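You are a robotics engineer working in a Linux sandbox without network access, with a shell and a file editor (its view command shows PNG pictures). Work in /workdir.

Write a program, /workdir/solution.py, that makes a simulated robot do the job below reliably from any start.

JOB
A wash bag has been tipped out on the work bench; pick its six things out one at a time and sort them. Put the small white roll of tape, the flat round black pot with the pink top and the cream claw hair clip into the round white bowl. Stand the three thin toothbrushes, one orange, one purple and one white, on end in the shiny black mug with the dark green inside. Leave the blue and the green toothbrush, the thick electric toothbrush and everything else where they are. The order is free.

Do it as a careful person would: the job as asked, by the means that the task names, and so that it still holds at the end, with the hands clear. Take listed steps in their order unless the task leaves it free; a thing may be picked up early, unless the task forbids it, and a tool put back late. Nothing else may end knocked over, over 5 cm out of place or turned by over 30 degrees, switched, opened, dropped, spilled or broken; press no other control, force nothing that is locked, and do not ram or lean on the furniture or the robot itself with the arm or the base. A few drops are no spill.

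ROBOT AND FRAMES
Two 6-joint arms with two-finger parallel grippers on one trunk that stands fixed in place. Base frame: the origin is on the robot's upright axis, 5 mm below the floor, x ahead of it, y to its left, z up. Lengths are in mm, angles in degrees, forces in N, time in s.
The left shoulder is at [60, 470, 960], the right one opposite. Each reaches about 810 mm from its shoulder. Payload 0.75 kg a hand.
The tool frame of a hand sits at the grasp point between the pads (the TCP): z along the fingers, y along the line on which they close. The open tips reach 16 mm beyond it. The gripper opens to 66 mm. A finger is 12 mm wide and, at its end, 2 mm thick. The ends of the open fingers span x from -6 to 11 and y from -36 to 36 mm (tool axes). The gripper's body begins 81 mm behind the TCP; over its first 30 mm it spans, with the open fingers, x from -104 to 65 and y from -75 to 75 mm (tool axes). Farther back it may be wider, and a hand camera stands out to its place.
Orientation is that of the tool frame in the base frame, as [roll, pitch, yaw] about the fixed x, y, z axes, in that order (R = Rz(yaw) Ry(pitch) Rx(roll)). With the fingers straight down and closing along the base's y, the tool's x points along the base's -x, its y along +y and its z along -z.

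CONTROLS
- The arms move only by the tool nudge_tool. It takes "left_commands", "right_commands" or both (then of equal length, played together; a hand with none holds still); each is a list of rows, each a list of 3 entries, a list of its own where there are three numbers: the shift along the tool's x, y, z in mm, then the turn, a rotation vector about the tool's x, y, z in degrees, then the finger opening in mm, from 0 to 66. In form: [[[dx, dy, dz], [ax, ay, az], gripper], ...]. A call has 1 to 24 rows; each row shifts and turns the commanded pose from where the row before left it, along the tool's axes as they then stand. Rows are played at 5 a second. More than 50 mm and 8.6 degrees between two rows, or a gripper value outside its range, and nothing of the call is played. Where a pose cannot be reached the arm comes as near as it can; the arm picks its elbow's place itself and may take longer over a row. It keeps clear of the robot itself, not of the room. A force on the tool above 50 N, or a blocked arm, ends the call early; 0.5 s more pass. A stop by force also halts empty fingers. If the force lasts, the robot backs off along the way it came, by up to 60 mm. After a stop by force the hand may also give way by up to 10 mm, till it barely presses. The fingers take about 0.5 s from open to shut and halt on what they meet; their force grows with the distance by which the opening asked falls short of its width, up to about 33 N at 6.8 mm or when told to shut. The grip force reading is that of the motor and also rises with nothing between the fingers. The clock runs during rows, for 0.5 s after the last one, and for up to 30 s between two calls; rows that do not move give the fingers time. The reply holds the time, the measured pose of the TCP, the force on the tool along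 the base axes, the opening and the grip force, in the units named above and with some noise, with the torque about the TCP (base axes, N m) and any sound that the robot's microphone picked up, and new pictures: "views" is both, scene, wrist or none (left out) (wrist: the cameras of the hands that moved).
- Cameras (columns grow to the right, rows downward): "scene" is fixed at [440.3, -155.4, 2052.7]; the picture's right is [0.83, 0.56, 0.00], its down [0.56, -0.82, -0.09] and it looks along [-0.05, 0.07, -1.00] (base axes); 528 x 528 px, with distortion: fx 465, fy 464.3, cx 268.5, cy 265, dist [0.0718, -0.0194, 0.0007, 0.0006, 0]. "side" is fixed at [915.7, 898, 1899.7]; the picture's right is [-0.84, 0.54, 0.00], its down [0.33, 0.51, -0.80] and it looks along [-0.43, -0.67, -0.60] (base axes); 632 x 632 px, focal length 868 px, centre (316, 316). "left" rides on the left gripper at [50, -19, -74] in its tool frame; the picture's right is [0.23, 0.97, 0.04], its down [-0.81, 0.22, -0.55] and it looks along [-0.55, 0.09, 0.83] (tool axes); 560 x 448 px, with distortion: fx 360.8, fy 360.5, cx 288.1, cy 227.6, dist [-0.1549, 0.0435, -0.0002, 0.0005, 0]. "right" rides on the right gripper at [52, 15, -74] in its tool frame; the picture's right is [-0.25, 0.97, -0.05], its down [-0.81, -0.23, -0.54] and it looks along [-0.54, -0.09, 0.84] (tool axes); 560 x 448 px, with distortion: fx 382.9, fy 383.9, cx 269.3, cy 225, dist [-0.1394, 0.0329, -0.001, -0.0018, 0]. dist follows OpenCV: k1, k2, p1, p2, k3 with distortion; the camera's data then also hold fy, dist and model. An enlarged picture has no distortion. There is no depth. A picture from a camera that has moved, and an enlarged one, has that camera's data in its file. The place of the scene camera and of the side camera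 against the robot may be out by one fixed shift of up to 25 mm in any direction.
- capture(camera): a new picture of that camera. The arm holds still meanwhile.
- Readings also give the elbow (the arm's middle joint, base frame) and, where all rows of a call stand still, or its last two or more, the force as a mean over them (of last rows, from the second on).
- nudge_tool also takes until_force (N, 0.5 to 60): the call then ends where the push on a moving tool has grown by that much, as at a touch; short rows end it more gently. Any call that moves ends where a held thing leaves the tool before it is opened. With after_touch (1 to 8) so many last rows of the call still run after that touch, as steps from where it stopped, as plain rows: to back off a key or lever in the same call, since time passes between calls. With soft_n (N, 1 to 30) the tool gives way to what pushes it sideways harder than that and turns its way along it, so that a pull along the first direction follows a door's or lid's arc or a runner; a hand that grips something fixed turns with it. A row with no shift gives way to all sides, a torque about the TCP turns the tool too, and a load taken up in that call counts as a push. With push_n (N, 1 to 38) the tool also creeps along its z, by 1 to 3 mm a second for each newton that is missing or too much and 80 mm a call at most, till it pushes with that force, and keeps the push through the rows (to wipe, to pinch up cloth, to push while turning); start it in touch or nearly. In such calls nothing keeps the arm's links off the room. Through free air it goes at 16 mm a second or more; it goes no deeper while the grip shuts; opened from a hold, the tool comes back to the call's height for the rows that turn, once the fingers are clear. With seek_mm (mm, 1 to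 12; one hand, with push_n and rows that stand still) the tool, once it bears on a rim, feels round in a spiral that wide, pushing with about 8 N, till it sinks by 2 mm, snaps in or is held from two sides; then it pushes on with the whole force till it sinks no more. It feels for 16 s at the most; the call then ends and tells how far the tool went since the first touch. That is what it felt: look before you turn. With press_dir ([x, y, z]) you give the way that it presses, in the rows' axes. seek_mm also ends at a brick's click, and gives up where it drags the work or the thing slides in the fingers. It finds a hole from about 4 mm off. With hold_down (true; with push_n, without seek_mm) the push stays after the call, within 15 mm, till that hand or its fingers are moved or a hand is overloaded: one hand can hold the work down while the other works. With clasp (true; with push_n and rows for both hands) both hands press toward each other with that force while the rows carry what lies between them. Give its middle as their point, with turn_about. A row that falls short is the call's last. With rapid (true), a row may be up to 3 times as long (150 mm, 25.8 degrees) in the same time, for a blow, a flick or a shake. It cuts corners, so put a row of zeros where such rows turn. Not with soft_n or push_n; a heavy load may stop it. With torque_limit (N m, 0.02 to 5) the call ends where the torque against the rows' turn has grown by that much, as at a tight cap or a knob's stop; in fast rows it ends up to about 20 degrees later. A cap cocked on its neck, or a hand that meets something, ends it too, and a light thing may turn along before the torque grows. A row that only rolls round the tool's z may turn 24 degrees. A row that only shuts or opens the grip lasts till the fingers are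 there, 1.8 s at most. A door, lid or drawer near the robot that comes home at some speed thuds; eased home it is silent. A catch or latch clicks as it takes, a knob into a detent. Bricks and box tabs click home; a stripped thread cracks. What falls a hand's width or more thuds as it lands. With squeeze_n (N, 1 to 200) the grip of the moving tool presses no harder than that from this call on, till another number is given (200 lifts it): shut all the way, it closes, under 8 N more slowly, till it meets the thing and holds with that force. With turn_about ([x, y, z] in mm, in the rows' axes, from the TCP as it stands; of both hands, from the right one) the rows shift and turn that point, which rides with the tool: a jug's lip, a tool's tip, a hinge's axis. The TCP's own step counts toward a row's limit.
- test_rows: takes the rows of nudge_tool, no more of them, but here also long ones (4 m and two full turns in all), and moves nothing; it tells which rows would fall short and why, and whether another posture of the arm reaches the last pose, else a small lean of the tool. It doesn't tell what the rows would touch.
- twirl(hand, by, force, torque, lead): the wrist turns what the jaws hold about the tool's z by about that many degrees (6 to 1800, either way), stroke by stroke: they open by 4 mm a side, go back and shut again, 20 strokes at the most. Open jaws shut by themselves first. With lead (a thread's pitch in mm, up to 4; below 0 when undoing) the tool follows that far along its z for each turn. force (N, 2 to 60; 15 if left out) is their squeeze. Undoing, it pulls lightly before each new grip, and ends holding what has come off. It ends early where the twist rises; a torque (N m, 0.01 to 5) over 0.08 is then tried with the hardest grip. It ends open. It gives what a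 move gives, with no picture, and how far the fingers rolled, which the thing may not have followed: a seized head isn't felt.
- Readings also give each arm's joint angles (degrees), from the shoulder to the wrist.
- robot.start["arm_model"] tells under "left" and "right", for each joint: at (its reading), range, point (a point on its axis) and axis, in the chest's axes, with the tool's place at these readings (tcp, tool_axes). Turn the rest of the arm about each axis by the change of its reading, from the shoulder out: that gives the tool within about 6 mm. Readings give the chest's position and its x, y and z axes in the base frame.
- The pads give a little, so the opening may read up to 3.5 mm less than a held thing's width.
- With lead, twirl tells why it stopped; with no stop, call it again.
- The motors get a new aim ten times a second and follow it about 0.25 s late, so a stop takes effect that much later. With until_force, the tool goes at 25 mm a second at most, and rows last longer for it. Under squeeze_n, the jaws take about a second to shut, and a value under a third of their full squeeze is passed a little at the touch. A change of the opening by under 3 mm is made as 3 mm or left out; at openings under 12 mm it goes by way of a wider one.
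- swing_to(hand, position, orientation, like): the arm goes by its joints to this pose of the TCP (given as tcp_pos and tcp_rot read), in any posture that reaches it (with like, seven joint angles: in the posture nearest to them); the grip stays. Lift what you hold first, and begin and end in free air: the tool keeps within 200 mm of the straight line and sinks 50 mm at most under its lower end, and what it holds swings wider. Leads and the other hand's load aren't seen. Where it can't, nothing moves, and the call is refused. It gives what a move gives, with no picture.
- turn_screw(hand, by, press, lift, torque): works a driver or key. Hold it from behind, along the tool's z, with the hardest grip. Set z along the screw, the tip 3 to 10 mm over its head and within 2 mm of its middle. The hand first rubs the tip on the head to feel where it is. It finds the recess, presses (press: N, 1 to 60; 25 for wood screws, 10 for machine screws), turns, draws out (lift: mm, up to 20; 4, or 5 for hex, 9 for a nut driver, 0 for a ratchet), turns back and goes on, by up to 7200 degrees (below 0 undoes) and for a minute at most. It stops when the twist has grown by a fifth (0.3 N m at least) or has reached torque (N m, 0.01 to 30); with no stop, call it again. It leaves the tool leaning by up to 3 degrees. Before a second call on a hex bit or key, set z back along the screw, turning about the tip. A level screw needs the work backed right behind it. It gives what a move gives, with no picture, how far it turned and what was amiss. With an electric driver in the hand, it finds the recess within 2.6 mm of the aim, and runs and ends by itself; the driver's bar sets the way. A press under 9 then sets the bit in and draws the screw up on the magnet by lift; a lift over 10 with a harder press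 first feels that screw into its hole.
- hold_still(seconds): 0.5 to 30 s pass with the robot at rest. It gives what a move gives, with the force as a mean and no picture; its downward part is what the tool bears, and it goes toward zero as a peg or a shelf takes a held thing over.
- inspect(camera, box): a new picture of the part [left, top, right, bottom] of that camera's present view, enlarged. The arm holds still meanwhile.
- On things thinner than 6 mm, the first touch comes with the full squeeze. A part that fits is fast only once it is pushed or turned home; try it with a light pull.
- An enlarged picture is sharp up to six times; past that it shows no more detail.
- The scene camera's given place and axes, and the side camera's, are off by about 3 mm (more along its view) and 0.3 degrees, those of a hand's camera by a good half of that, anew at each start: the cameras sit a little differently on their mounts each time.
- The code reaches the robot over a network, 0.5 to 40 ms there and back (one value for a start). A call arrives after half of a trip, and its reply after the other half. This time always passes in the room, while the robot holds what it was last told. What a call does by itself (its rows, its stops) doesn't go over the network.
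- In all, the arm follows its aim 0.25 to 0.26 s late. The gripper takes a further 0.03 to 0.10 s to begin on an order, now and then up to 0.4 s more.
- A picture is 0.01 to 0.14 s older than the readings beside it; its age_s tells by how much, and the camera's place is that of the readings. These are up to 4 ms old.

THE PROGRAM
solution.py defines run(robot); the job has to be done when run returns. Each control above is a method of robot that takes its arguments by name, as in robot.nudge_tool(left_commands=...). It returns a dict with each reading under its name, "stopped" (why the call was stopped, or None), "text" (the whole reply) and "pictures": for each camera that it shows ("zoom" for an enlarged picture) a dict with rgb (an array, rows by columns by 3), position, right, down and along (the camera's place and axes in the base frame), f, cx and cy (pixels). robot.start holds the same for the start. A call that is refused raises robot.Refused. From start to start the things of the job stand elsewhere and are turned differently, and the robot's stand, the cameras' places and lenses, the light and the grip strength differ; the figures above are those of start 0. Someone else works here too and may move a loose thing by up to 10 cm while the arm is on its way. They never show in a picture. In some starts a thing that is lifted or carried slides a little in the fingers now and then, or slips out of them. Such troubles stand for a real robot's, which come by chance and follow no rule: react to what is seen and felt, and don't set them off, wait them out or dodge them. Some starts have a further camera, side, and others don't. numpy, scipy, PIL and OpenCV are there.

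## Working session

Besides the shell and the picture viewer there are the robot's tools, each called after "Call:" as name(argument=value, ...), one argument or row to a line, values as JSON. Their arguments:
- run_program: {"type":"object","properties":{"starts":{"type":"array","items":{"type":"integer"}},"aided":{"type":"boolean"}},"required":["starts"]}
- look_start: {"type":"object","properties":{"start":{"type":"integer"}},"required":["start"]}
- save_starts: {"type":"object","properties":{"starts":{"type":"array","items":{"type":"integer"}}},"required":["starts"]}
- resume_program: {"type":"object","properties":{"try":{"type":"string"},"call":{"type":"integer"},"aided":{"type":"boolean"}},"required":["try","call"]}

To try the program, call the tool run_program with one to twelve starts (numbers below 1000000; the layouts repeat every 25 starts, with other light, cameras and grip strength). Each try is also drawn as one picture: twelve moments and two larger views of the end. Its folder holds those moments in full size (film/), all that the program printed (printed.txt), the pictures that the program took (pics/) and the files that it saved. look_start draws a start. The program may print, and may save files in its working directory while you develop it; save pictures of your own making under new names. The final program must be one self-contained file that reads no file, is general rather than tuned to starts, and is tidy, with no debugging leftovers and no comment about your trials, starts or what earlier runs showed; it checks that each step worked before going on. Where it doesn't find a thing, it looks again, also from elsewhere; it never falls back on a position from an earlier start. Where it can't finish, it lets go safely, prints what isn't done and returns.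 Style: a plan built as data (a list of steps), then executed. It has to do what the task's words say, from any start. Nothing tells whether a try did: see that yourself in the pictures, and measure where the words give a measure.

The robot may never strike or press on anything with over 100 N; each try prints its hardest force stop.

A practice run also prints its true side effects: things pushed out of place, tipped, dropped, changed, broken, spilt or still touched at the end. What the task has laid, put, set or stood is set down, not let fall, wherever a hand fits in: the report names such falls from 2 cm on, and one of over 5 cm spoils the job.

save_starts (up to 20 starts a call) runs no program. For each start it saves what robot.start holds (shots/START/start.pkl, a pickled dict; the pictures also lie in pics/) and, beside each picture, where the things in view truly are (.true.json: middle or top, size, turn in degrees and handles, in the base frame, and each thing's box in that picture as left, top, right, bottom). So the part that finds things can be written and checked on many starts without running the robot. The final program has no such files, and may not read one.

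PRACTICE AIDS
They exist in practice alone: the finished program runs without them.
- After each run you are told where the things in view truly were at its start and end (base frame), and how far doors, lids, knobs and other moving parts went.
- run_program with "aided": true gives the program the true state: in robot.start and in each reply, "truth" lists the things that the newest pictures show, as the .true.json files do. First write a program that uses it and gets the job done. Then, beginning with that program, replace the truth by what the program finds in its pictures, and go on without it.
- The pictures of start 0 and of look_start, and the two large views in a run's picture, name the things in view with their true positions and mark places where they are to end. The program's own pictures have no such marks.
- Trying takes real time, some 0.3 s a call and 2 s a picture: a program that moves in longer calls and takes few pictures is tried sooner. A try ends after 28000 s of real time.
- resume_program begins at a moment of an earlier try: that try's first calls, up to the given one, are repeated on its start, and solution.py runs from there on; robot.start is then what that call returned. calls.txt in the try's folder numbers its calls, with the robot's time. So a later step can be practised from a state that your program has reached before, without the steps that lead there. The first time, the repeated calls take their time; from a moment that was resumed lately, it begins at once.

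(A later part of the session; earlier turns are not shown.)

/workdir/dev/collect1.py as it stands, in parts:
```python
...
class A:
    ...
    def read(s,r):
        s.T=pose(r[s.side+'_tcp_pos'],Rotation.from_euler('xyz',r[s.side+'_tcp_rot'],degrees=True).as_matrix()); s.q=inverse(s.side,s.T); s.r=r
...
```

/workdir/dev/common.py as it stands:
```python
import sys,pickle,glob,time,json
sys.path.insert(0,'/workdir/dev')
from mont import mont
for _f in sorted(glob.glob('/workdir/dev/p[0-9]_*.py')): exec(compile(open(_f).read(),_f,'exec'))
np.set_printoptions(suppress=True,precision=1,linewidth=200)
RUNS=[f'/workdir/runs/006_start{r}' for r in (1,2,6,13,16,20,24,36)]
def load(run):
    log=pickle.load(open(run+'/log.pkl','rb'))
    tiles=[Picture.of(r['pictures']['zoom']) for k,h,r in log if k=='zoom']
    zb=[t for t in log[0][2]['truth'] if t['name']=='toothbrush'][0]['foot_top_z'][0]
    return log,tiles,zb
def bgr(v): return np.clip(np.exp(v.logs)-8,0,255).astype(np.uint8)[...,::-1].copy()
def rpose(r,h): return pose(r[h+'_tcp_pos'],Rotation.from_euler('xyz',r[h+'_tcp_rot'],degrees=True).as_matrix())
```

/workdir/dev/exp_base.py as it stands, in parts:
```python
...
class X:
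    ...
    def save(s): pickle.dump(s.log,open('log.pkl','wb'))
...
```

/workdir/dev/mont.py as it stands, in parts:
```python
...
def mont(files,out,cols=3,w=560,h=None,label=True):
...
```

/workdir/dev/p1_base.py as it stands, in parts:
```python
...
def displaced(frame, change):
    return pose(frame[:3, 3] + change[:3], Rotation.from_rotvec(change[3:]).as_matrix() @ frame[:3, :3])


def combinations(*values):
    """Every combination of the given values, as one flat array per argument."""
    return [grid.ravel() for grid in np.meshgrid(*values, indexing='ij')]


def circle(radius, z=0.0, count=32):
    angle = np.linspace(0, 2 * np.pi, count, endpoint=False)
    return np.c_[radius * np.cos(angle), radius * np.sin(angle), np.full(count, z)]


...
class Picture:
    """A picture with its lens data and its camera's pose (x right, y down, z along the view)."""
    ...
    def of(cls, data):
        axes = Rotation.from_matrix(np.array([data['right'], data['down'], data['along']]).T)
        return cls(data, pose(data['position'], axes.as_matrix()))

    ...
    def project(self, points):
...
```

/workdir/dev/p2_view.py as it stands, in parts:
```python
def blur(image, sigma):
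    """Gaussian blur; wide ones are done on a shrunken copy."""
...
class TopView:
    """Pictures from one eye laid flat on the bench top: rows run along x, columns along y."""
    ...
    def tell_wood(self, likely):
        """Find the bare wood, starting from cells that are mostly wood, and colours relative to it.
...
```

View /workdir/start0/pics/000_scene.png

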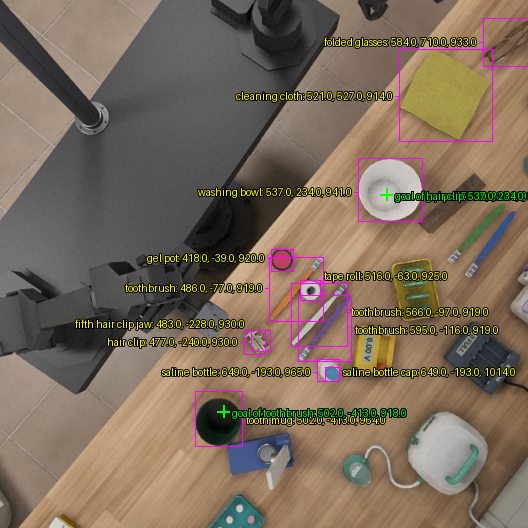

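```bash
cd /workdir && cat dev/t2.py; ls pics | head -30; ls shots/0 shots/0/pics; cat shots/0/pics/*scene*.true.json | head -80; ls runs/006_start1 runs/006_start1/pics | head -60
```

```text
import sys; sys.path.insert(0,'dev')
from reg0 import *
np.set_printoptions(suppress=True,precision=1,linewidth=200)
for run in sys.argv[1:]:
    log=pickle.load(open(run+'/log.pkl','rb'))
    Z=[Cam(r['pictures']['zoom']) for k,h,r in log if k=='zoom']
    th=log[0][2]['truth']
    zb=[t for t in th if t['name']=='toothbrush'][0]['foot_top_z'][0]
    out=[]; s1=''
    for k,a,r in log:
        if k!='go': continue
        h=a[0]
        if isinstance(a[2],tuple): s1+=str(np.array(r[h+'_tcp_pos'])-a[2][1])
        if r.get('pictures'):
            cam=Cam(r['pictures'][h])
            c,s,n=register(cam,Z,zb)
            p,R=pose(r,h); E=c.R@cam.R.T
            pt=c.p+E@(p-cam.p); w=Rot.from_matrix(E).as_rotvec(degrees=True)
            out.append((h,{k:v for k,v in r.items() if k!='pictures'},s,n,pt-p,w))
    print(run,len(Z),'maxF',max(np.linalg.norm(r[a[0]+'_force']) for k,a,r in log if k=='go').round(),'ncc',' '.join('%.2f'%o[2] for o in out))
    print(s1.replace('  ',' '))
    pickle.dump(out,open(run+'/reg.pkl','wb'))
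a.png
m0.png
m18.png
m9.png
shots/0:
pics
start.pkl

shots/0/pics:
000_left.json
000_left.png
000_left.true.json
000_right.json
000_right.png
000_right.true.json
000_scene.json
000_scene.png
000_scene.true.json
000_side.json
000_side.png
000_side.true.json
{"time_s": 0.0, "things": [{"name": "tape roll", "centre": [516.0, -63.0, 925.0], "size": [46.0, 46.0, 18.0], "yaw": 78.0, "tilt": 13, "foot_top_z": [910.0, 939.0], "box": [300, 280, 320, 300]}, {"name": "washing bowl", "centre": [537.0, 234.0, 941.0], "size": [146.0, 146.0, 60.0], "yaw": -5.0, "tilt": 0, "foot_top_z": [911.0, 971.0], "box": [358, 158, 422, 221]}, {"name": "gel pot", "centre": [418.0, -39.0, 920.0], "size": [53.0, 53.0, 18.0], "yaw": 81.0, "tilt": 0, "foot_top_z": [911.0, 929.0], "box": [271, 249, 293, 271]}, {"name": "hair clip", "centre": [477.0, -240.0, 930.0], "size": [56.0, 27.0, 39.0], "yaw": 162.0, "tilt": 0, "foot_top_z": [911.0, 950.0], "box": [244, 330, 265, 354]}, {"name": "toothbrush", "centre": [566.0, -97.0, 919.0], "size": [194.0, 15.0, 16.0], "yaw": 82.0, "tilt": 0, "foot_top_z": [911.0, 927.0], "box": [291, 283, 347, 346]}, {"name": "tooth mug", "centre": [502.0, -413.0, 964.0], "size": [99.0, 99.0, 106.0], "yaw": -167.0, "tilt": 0, "foot_top_z": [911.0, 1017.0], "box": [195, 391, 242, 446]}, {"name": "toothbrush", "centre": [595.0, -116.0, 919.0], "size": [194.0, 15.0, 16.0], "yaw": -95.0, "tilt": 0, "foot_top_z": [911.0, 927.0], "box": [298, 295, 351, 361]}, {"name": "toothbrush", "centre": [486.0, -77.0, 919.0], "size": [194.0, 15.0, 16.0], "yaw": 84.0, "tilt": 0, "foot_top_z": [911.0, 927.0], "box": [269, 257, 323, 321]}, {"name": "cleaning cloth", "centre": [521.0, 527.0, 914.0], "corners": [[434.0, 603.0, 914.0], [448.0, 438.0, 915.0], [613.0, 449.0, 914.0], [599.0, 614.0, 914.0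]], "top_z": 917.0, "own_corners": [[613.0, 449.0, 914.0], [599.0, 614.0, 914.0], [434.0, 603.0, 914.0], [448.0, 438.0, 915.0]], "lies_open": 1.0, "box": [399, 49, 492, 141]}, {"name": "fifth hair clip jaw", "centre": [483.0, -228.0, 930.0], "moves": "turns", "axis": [0.95, -0.3, 0.0], "pivot": [479.0, -235.0, 934.0], "now": -0.0, "shut_open": [0.0, 45.0], "box": [251, 330, 270, 351]}, {"name": "saline bottle cap", "centre": [649.0, -193.0, 1014.0], "size": [27.0, 27.0, 16.0], "yaw": -41.0, "tilt": 0, "foot_top_z": [1006.0, 1022.0], "box": [325, 367, 339, 381]}, {"name": "folded glasses", "centre": [584.0, 710.0, 933.0], "size": [145.0, 52.0, 43.0], "yaw": -105.0, "tilt": 0, "foot_top_z": [911.0, 954.0], "box": [483, 18, 536, 66]}, {"name": "saline bottle", "centre": [649.0, -193.0, 965.0], "size": [42.0, 42.0, 107.0], "yaw": -41.0, "tilt": 0, "foot_top_z": [911.0, 1018.0], "box": [317, 359, 339, 381]}]}runs/006_start1:
calls.txt
film
film.png
log.pkl
pics
printed.txt
reg.pkl
solution.py

runs/006_start1/pics:
000_left.json
000_left.png
000_right.json
000_right.png
000_scene.json
000_scene.png
000_side.json
000_side.png
004_zoom.json
004_zoom.png
005_zoom.json
005_zoom.png
006_zoom.json
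006_zoom.png
007_zoom.json
007_zoom.png
008_zoom.json
008_zoom.png
009_zoom.json
009_zoom.png
010_left.json
010_left.png
011_left.json
011_left.png
013_left.json
013_left.png
014_left.json
014_left.png
016_left.json
016_left.png
017_left.json
017_left.png
024_left.json
024_left.png
028_right.json
028_right.png
030_right.json
030_right.png
031_right.json
031_right.png
033_right.json
033_right.png
034_right.json
034_right.png
036_right.json
036_right.png
043_right.json
043_right.png
045_right.json
```

```bash
cd /workdir && cat > dev/t3.py <<'EOF'
exec(open('/workdir/dev/common.py').read())
ims=[]
for run in RUNS:
    log,tiles,zb=load(run)
    v=TopView(tiles,zb,((200,-620),(800,520)))
    ims.append(bgr(v))
mont(ims[:4],'pics/a.png',2,950,500)
mont(ims[4:],'pics/b.png',2,950,500)
EOF
cat dev/mont.py; python3 dev/t3.py
```

```text
import sys,cv2,numpy as np,os
def mont(files,out,cols=3,w=560,h=None,label=True):
    ims=[]
    for f in files:
        i=cv2.imread(f) if isinstance(f,str) else f
        hh=h or w
        s=min(w/i.shape[1],hh/i.shape[0])
        j=cv2.resize(i,None,fx=s,fy=s,interpolation=cv2.INTER_AREA if s<1 else cv2.INTER_CUBIC)
        c=np.zeros((hh,w,3),np.uint8); j=j[:hh,:w]; c[:j.shape[0],:j.shape[1]]=j
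        if isinstance(f,str) and label: cv2.putText(c,os.path.basename(f)[:-4],(4,18),0,0.55,(0,255,255),1)
        ims.append(c)
    while len(ims)%cols: ims.append(np.zeros_like(ims[0]))
    cv2.imwrite(out,np.vstack([np.hstack(ims[r:r+cols]) for r in range(0,len(ims),cols)]))
if __name__=='__main__':
    mont(sys.argv[5:],sys.argv[1],int(sys.argv[2]),int(sys.argv[3]),int(sys.argv[4]))
```

View /workdir/pics/a.png

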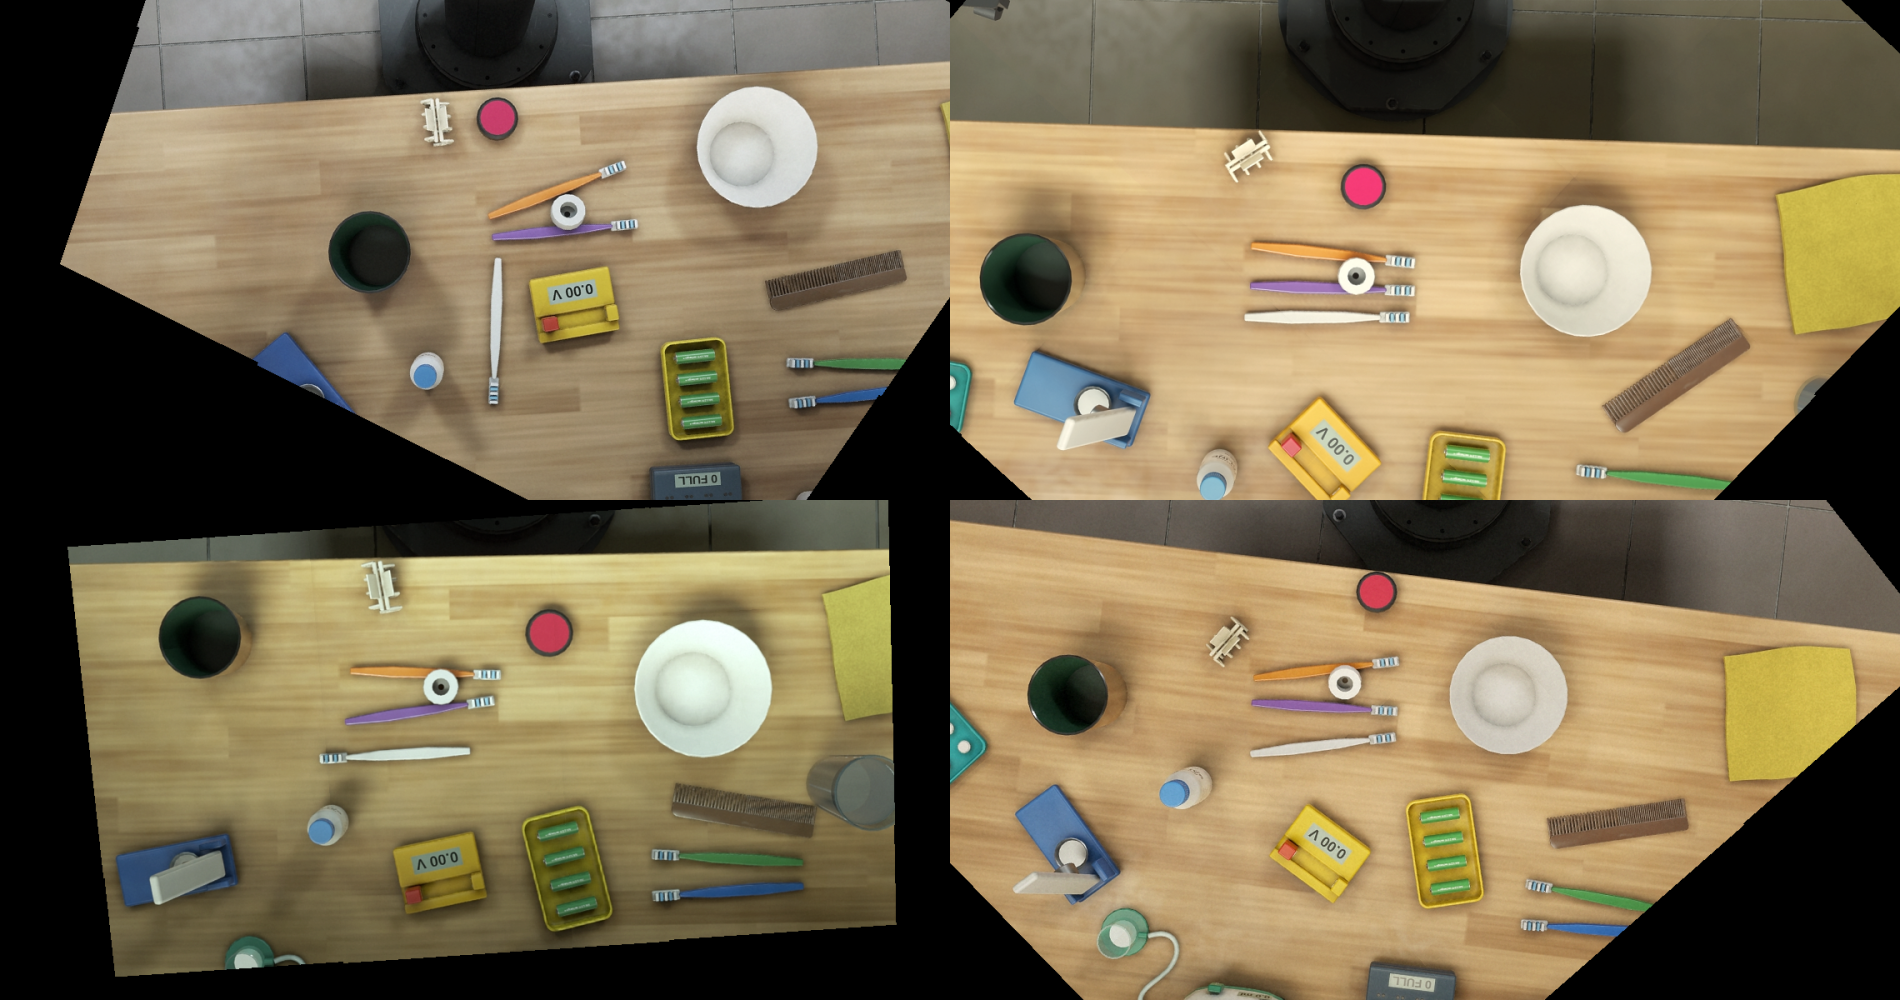

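View /workdir/pics/b.png

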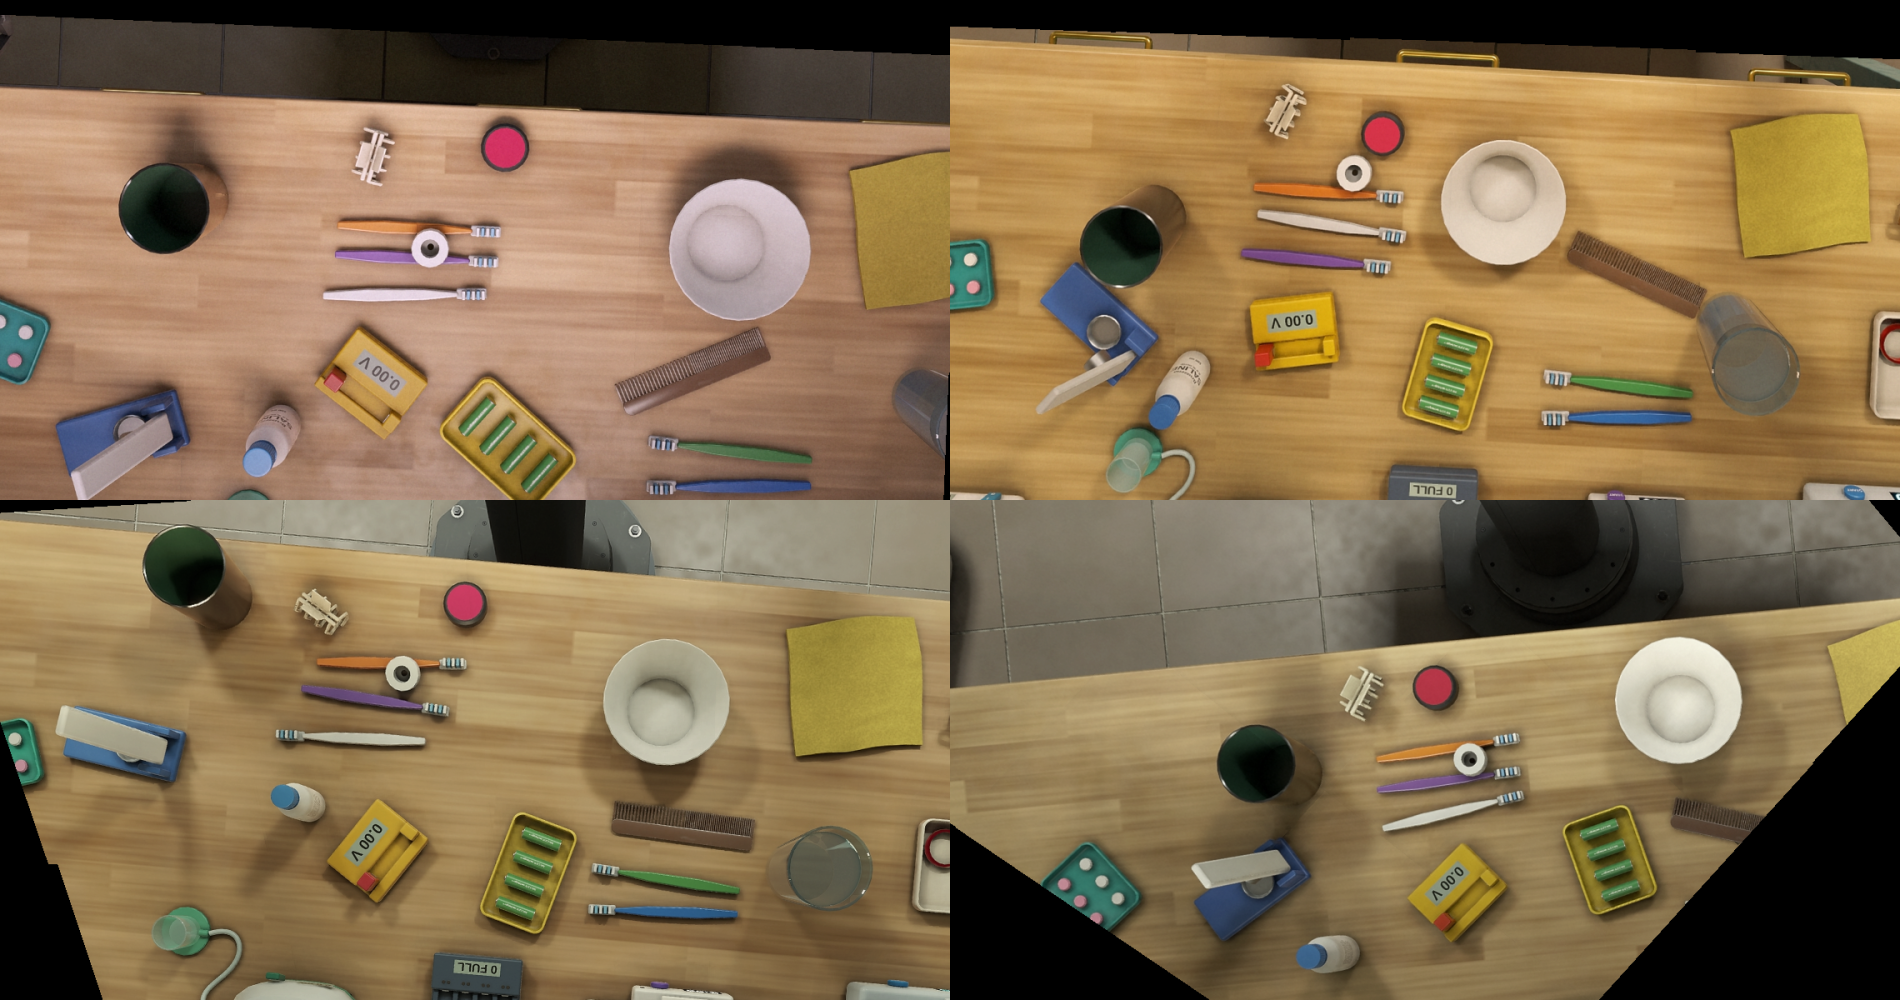

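```bash
cd /workdir && cat > dev/t4.py <<'EOF'
exec(open('/workdir/dev/common.py').read())
ims=[]
for run in RUNS[:4]:
    log,tiles,zb=load(run)
    P=[r['pictures'][a[0]]['rgb'][...,::-1].copy() for k,a,r in log if k=='go' and r.get('pictures')]
    ims+=[P[0],P[5],P[6],P[-2]]
mont(ims,'pics/a.png',4,420,336)
for run in RUNS[:8]:
    R=pickle.load(open(run+'/reg.pkl','rb'))
    for i in (5,12):
        print(run[-7:],R[i][0][0],'%.2f %.2f %.2f'%(R[i-1][2],R[i][2],R[i+1][2]),R[i-1][4],R[i][4],R[i+1][4],R[i][5],R[i+1][5])
EOF
python3 dev/t4.py
```

```text
_start1 l 0.81 0.85 0.71 [-2.3 -9.7  8.9] [ -3.  -12.8   6.7] [ -3.4 -12.8   6.7] [-3.1 -0.1 -0.6] [-2.8  0.1 -0.1]
_start1 r 0.76 0.82 0.78 [  5.4 -18.1  -2.8] [  3.3 -18.   -1.9] [  3.2 -18.7  -2.1] [ 0.3  2.8 -0.8] [ 0.3  2.8 -1. ]
_start2 l 0.60 0.63 0.27 [-9.6 16.8 12. ] [-8.2 16.  10.1] [-8.2 28.8 12.1] [-3.3  2.8 -0.3] [0.9 3.5 5.5]
_start2 r 0.87 0.89 0.88 [-7.7  6.6  3.4] [-8.5  7.3  3.9] [-8.4  7.4  3.1] [ 1.1  1.2 -2.4] [ 0.8  1.1 -2.6]
_start6 l 0.66 0.63 0.57 [-1.4 -3.6  4.4] [-2.1 -4.2  5.4] [-2.7 -4.   5.8] [-0.5  1.5  2. ] [-0.4  1.6  2.3]
_start6 r 0.65 0.75 0.76 [-0.3 -3.9  3.7] [-1.5 -1.9  2.5] [-2.1 -1.6  0.7] [ 0.8 -0.5  1.5] [ 0.8 -0.5  1.2]
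start13 l 0.71 0.69 0.40 [-2.2 -1.2  1.8] [-1.5 -1.8  2.2] [-51.2 -42.4   7.4] [ 1.  -1.6  0.5] [-5.   0.5 -4. ]
start13 r 0.40 0.17 0.44 [-2.4  7.  11.4] [26.4 57.6  4.8] [  7.9 -25.1   1. ] [-3.7  0.6 -1.6] [-0.1 -1.6  4.8]Traceback (most recent call last):
  File "/workdir/dev/t4.py", line 11, in <module>
    print(run[-7:],R[i][0][0],'%.2f %.2f %.2f'%(R[i-1][2],R[i][2],R[i+1][2]),R[i-1][4],R[i][4],R[i+1][4],R[i][5],R[i+1][5])
                   ~^^^
IndexError: list index out of range
```

View /workdir/pics/a.png

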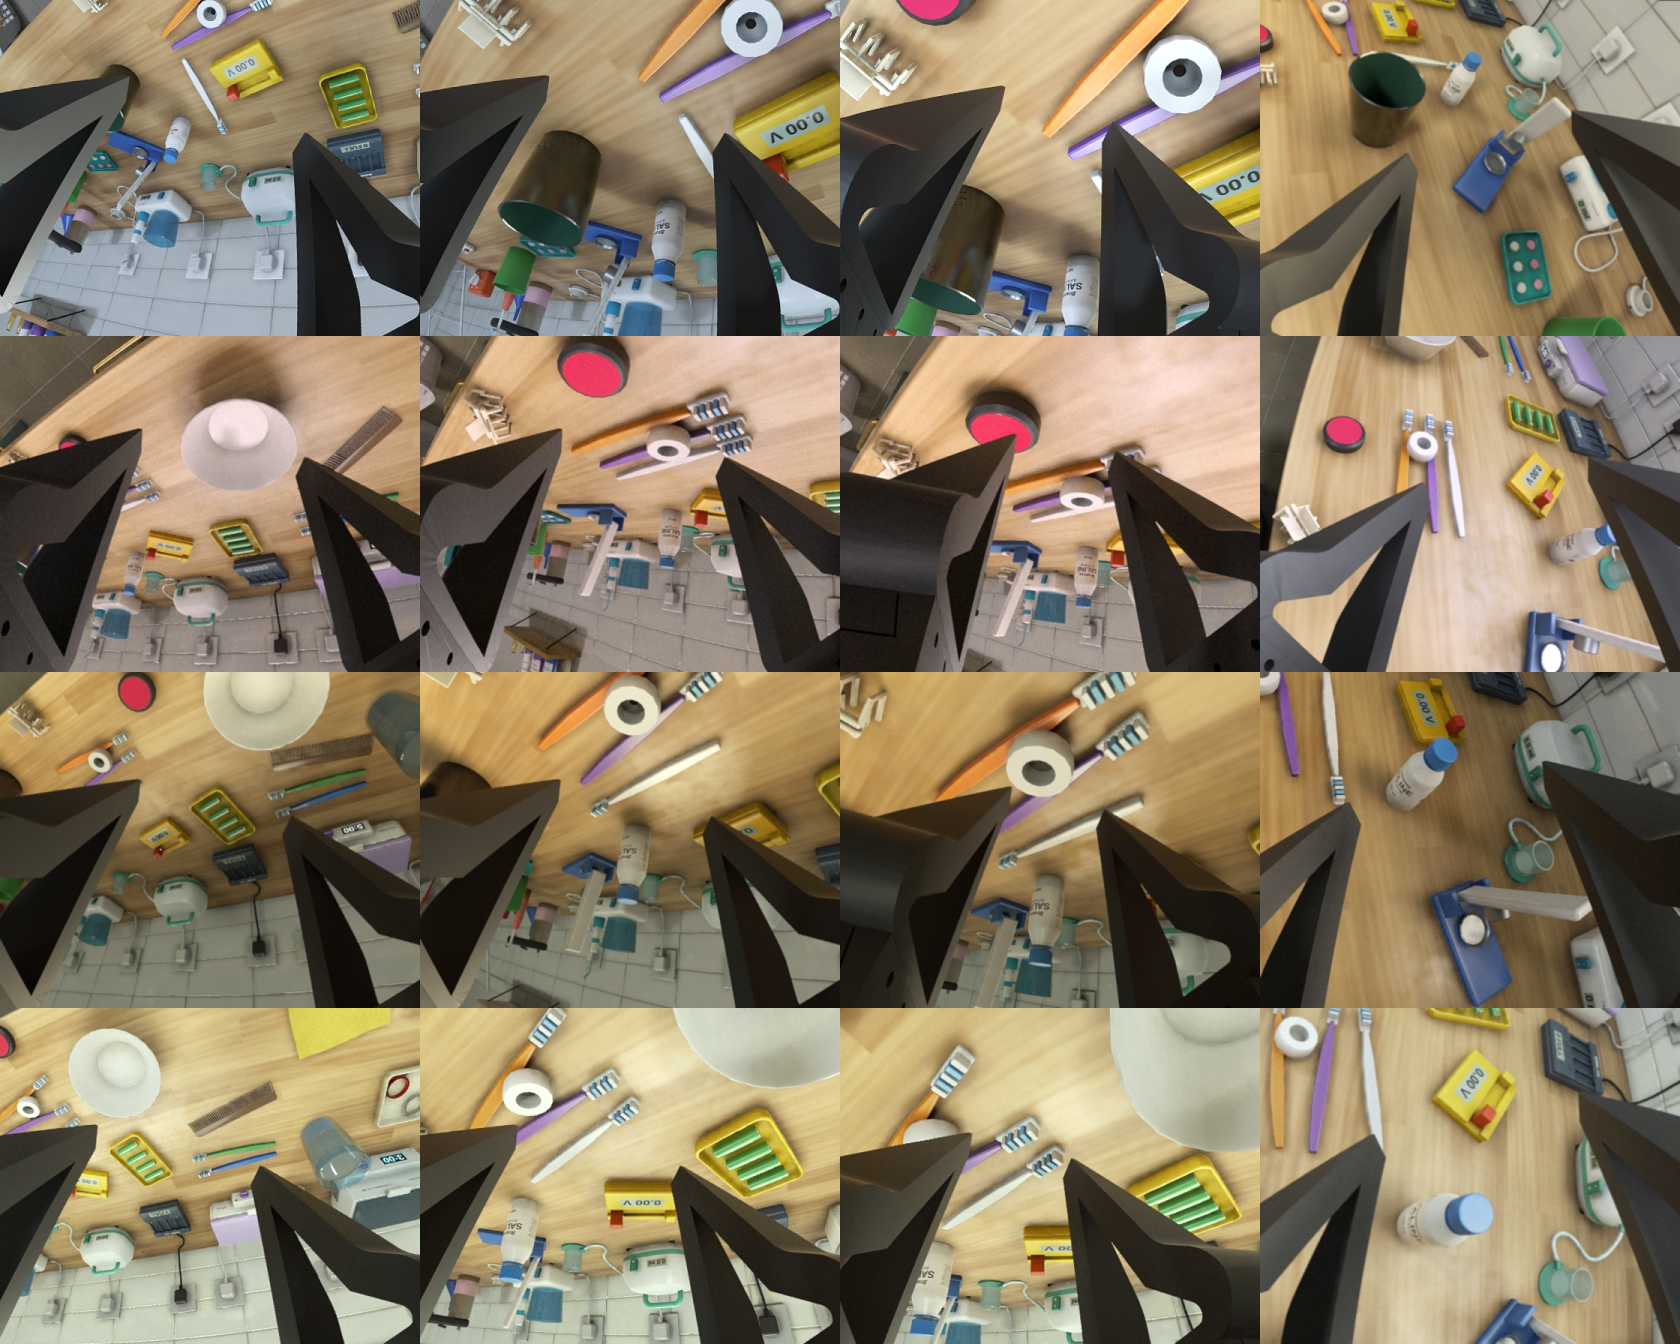

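```bash
cd /workdir && cat > dev/t5.py <<'EOF'
exec(open('/workdir/dev/common.py').read())
D=[]
for s in range(40):
    r=pickle.load(open(f'shots/{s}/start.pkl','rb'))
    for h in ('left','right'):
        p=Picture.of(r['pictures'][h]); p.frame=np.linalg.inv(rpose(r,h))@p.frame
        D.append((p,r[h+'_opening']))
M=np.array([16,-4,8,0,2,-16,17,1.5,13.])
def verts(M,op,sg):
    return np.array([[x,sg*(op/2+y),z] for z,xs,ys in ((M[0],M[1:3],M[3:5]),(-8,M[5:7],M[7:9])) for x in xs for y in ys])
ims=[]
for p,op in D[:12]:
    for sg in (-1,1):
        u=p.project(verts(M,op,sg)); c=u[:4].mean(0).astype(int)
        o=c-[60,30]
        im=cv2.resize(cv2.copyMakeBorder(p.data['rgb'],0,200,0,200,0)[o[1]:o[1]+120,o[0]:o[0]+120,::-1],None,fx=3,fy=3,interpolation=cv2.INTER_CUBIC)
        im=(255*(im/255)**0.6).astype(np.uint8)
        for q in (u-o+0.5)*3-0.5: cv2.circle(im,tuple(q.astype(int)),2,(0,0,255),-1)
        ims.append(im)
mont(ims[:12],'pics/a.png',4,360,360)
print(np.array([p.eye for p,_ in D[:8]]))
EOF
python3 dev/t5.py
```

```text
[[ 49.5 -20.  -73.9]
 [ 50.8  15.9 -75. ]
 [ 51.6  -9.3 -73.3]
 [ 52.2   9.7 -70.9]
 [ 51.4 -19.2 -74.6]
 [ 48.3   9.5 -75.1]
 [ 48.7 -10.3 -74.7]
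 [ 48.5  16.3 -75.8]]
```

View /workdir/pics/a.png

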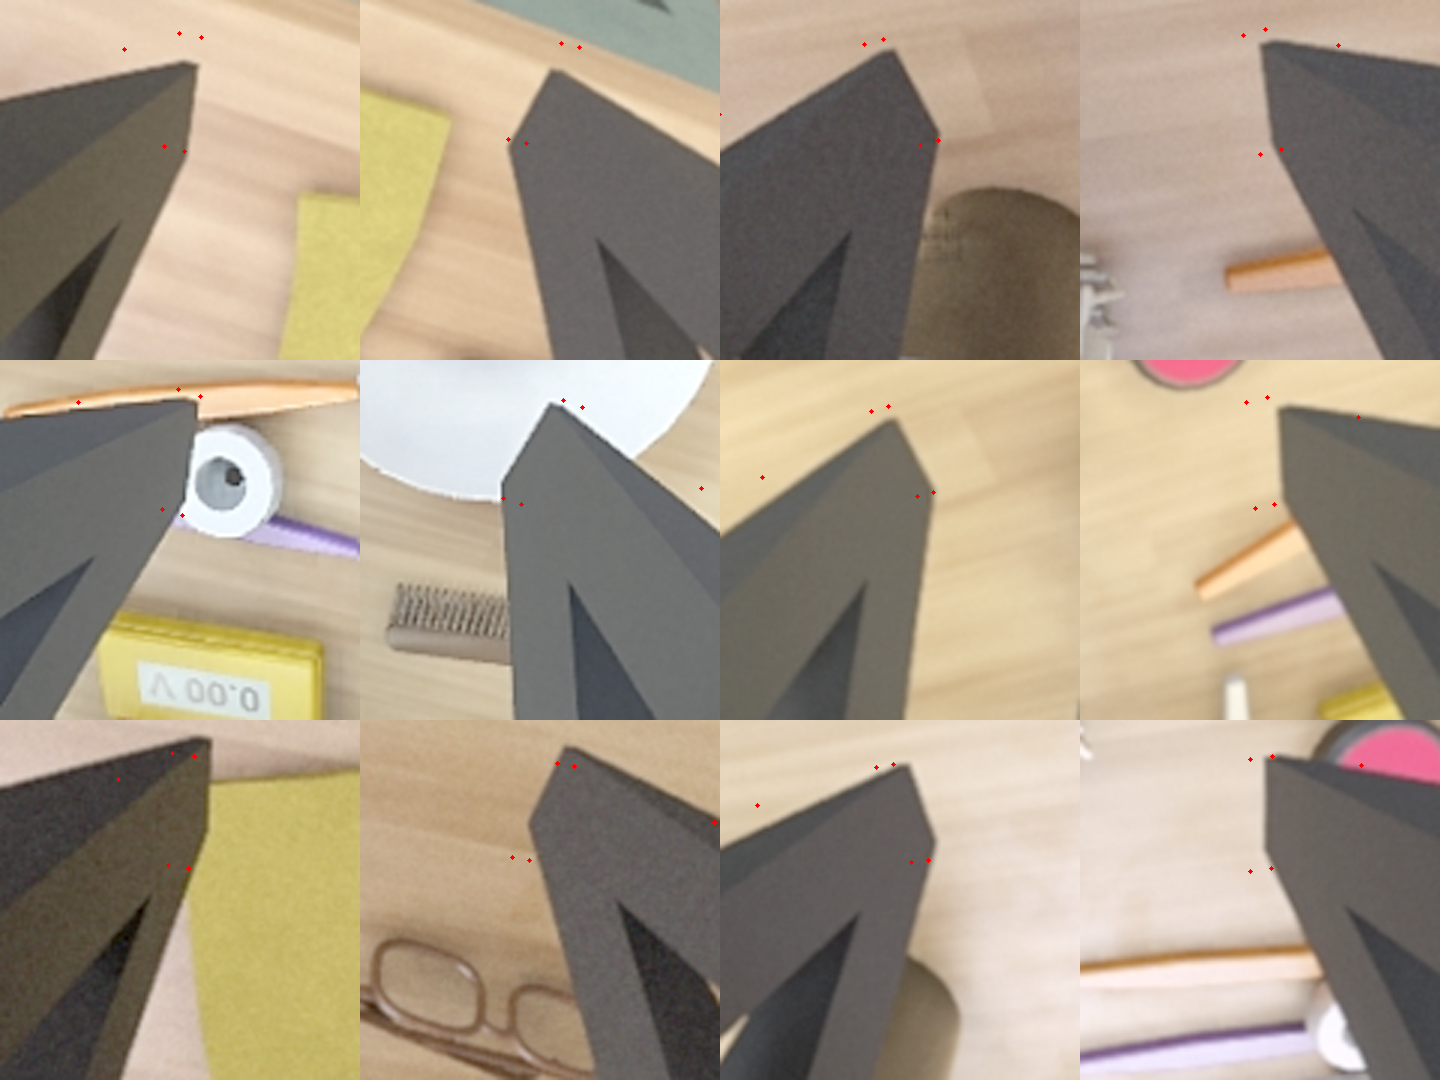

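```bash
cd /workdir && cat > dev/t5.py <<'EOF'
exec(open('/workdir/dev/common.py').read())
np.set_printoptions(precision=2)
D=[]
for s in range(40):
    r=pickle.load(open(f'shots/{s}/start.pkl','rb'))
    for h in ('left','right'):
        p=Picture.of(r['pictures'][h]); p.frame=np.linalg.inv(rpose(r,h))@p.frame
        D.append((p,r[h+'_opening'],np.log(p.data['rgb'].mean(-1)+8).astype(np.float32)))
def outline(M):
    return np.array([[M[0],M[1],0],[M[2],M[3],M[4]],[M[5],M[3],M[4]],[M[5],M[6],M[4]],[M[7],M[8],0]])
def pts(M,op):
    o=outline(M); f=np.array([(o+[0,op/2,0])*[1,s,1] for s in (-1,1)])
    return np.linspace(f[:,:-1],f[:,1:],12)[1:-1]  # 10,2,4,3
W=np.array([2,1,0.3,2])
def edges(p,P):
    u=p.project(P); d=u[...,-1:,:,:,:]-u[...,:1,:,:,:]; d/=np.linalg.norm(d,axis=-1,keepdims=True)
    n=d[...,::-1]*[1,-1]*np.array([-1,1])[:,None,None]
    return u,n
def samp(L,u): return map_coordinates(L,[u[...,1],u[...,0]],order=1)
def score(p,L,P,w):
    u,n=edges(p,P)
    return (np.clip(samp(L,u+w*n)-samp(L,u-w*n),-0.2,1.0)*W).mean((-1,-2,-3))
M=np.array([-9,1,-3.5,0,16,7,1.5,13,9.5])
G=np.stack(combinations(*[np.arange(-5,5.1,1)]*3),-1)
offs=[]
for p,op,L in D:
    s=score(p,blur(L,1.5),pts(M,op)+G[:,None,None,None],3); offs.append(G[s.argmax()])
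offs=np.array(offs); print(offs.mean(0),offs.std(0))
for it in range(4):
    obs=[]
    for (p,op,L),o in zip(D,offs):
        u,n=edges(p,pts(M,op)+o); t=np.arange(-7,7.01,0.25)/(1+it/2)
        Lb=blur(np.exp(L),0.8); pr=np.array([samp(Lb,u+(k+0.7)*n)-samp(Lb,u+(k-0.7)*n) for k in t])
        obs.append((u+t[pr.argmax(0)][...,None]*n,n,pr.max(0)>12))
    def res1(i,M,o):
        p,op,L=D[i]; e,n,ok=obs[i]
        loc=(pts(M,op)+o-p.eye)@p.frame[:3,:3]; x=loc[...,:2]/loc[...,2:]; r2=(x*x).sum(-1,keepdims=True); k=p.data['dist']
        u=x*(1+k[0]*r2+k[1]*r2*r2)*[p.data['f'],p.data['fy']]+[p.data['cx']-.5,p.data['cy']-.5]
        return np.r_[(((u-e)*n).sum(-1)*ok).ravel(),o/2]
    from scipy.sparse import lil_matrix
    S=lil_matrix((83*80,9+240)); S[:,:9]=1
    for i in range(80): S[83*i:83*i+83,9+3*i:12+3*i]=1
    r=least_squares(lambda x:np.concatenate([res1(i,x[:9],x[9+3*i:12+3*i]) for i in range(80)]),np.r_[M,offs.ravel()],loss='soft_l1',f_scale=0.7,jac_sparsity=S,max_nfev=40)
    M=r.x[:9]; offs=r.x[9:].reshape(-1,3); print(M,offs.mean(0),offs.std(0),np.median(abs(r.fun)))
print(abs(offs).max(0)); print(np.array([o@d[0].frame[:3,:3] for o,d in zip(offs,D)]).std(0), np.mean([d[1] for d in D]))
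EOF
python3 dev/t5.py
```

```text
[ 0.17  0.21 -1.16] [1.67 1.58 2.26]
[-4.84 -0.12 -0.31 -1.47 11.98  9.16 -0.42 10.5   6.36] [-0.04  0.19  0.35] [1.54 1.89 2.14] 0.1996821077811573
[-9.87  2.3  -3.55  0.52 17.64  6.67  2.05  9.37 11.67] [-0.04  0.18  0.13] [1.57 1.46 2.23] 0.17421268355607022
[-10.32   2.48  -3.86   0.73  18.23   6.4    2.36   9.69  11.4 ] [-0.05  0.18  0.12] [1.59 1.44 2.3 ] 0.18032318300825068
[-10.22   2.43  -3.8    0.68  18.09   6.45   2.32   9.7   11.32] [-0.04  0.18  0.14] [1.59 1.45 2.3 ] 0.17944205746364872
[4.13 4.83 9.77]
[1.47 1.21 2.49] 65.97
```

```bash
cd /workdir && sed -i 's/^def outline(M):/def outline(M):\n    M=M.copy(); M[4]=16/' dev/t5.py && cat >> dev/t5.py <<'EOF'
np.save('dev/offs.npy',offs)
EOF
python3 dev/t5.py | tail -3
cat > dev/t6.py <<'EOF'
exec(open('/workdir/dev/common.py').read())
np.set_printoptions(precision=2)
ims=[]
for run in RUNS:
    log,tiles,zb=load(run)
    V=[TopView(tiles,zb,((330,-520),(620,400)))]
    R=pickle.load(open(run+'/reg.pkl','rb'))
    P=[(a[0],r) for k,a,r in log if k=='go' and r.get('pictures')]
    for i in (4,11):
        if i>=len(R): i=3
        h,r=P[i]; p=Picture.of(r['pictures'][h]); T=rpose(r,h)
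        p.frame=displaced(T,np.r_[R[i][4],np.radians(R[i][5])])@np.linalg.inv(T)@p.frame
        V.append(TopView([p],zb,((330,-250),(620,250))))
    for v in V:
        v.tell_wood(v.logs.mean(-1)>4.2)
        # chroma scatter plot
        im=np.zeros((300,300,3),np.uint8); m=v.seen&(v.rough<0.05)&(v.light>-0.8)
        a=np.clip(100+v.red[m]*150,0,299).astype(int); b=np.clip(120-v.yellow[m]*150,0,299).astype(int)
        H=np.zeros((300,300)); np.add.at(H,(b,a),1)
        im[b,a]=bgr(v)[m]; im=(im*np.clip(blur(H,0.7)/2,0,1)[...,None]).astype(np.uint8)
        im[120::30,:,2]=im[120::-30,:,2]=im[:,10::30,2]=90
        ims.append(im)
mont(ims,'pics/a.png',6,300,300)
EOF
python3 dev/t6.py
```

```text
[-8.3   1.47 -2.63 -0.07 16.    7.4   1.54 10.24  9.6 ] [-0.04  0.19  0.2 ] [1.57 1.57 2.25] 0.1815966416595175
[4.17 5.06 9.59]
[1.59 1.18 2.46] 65.97
```

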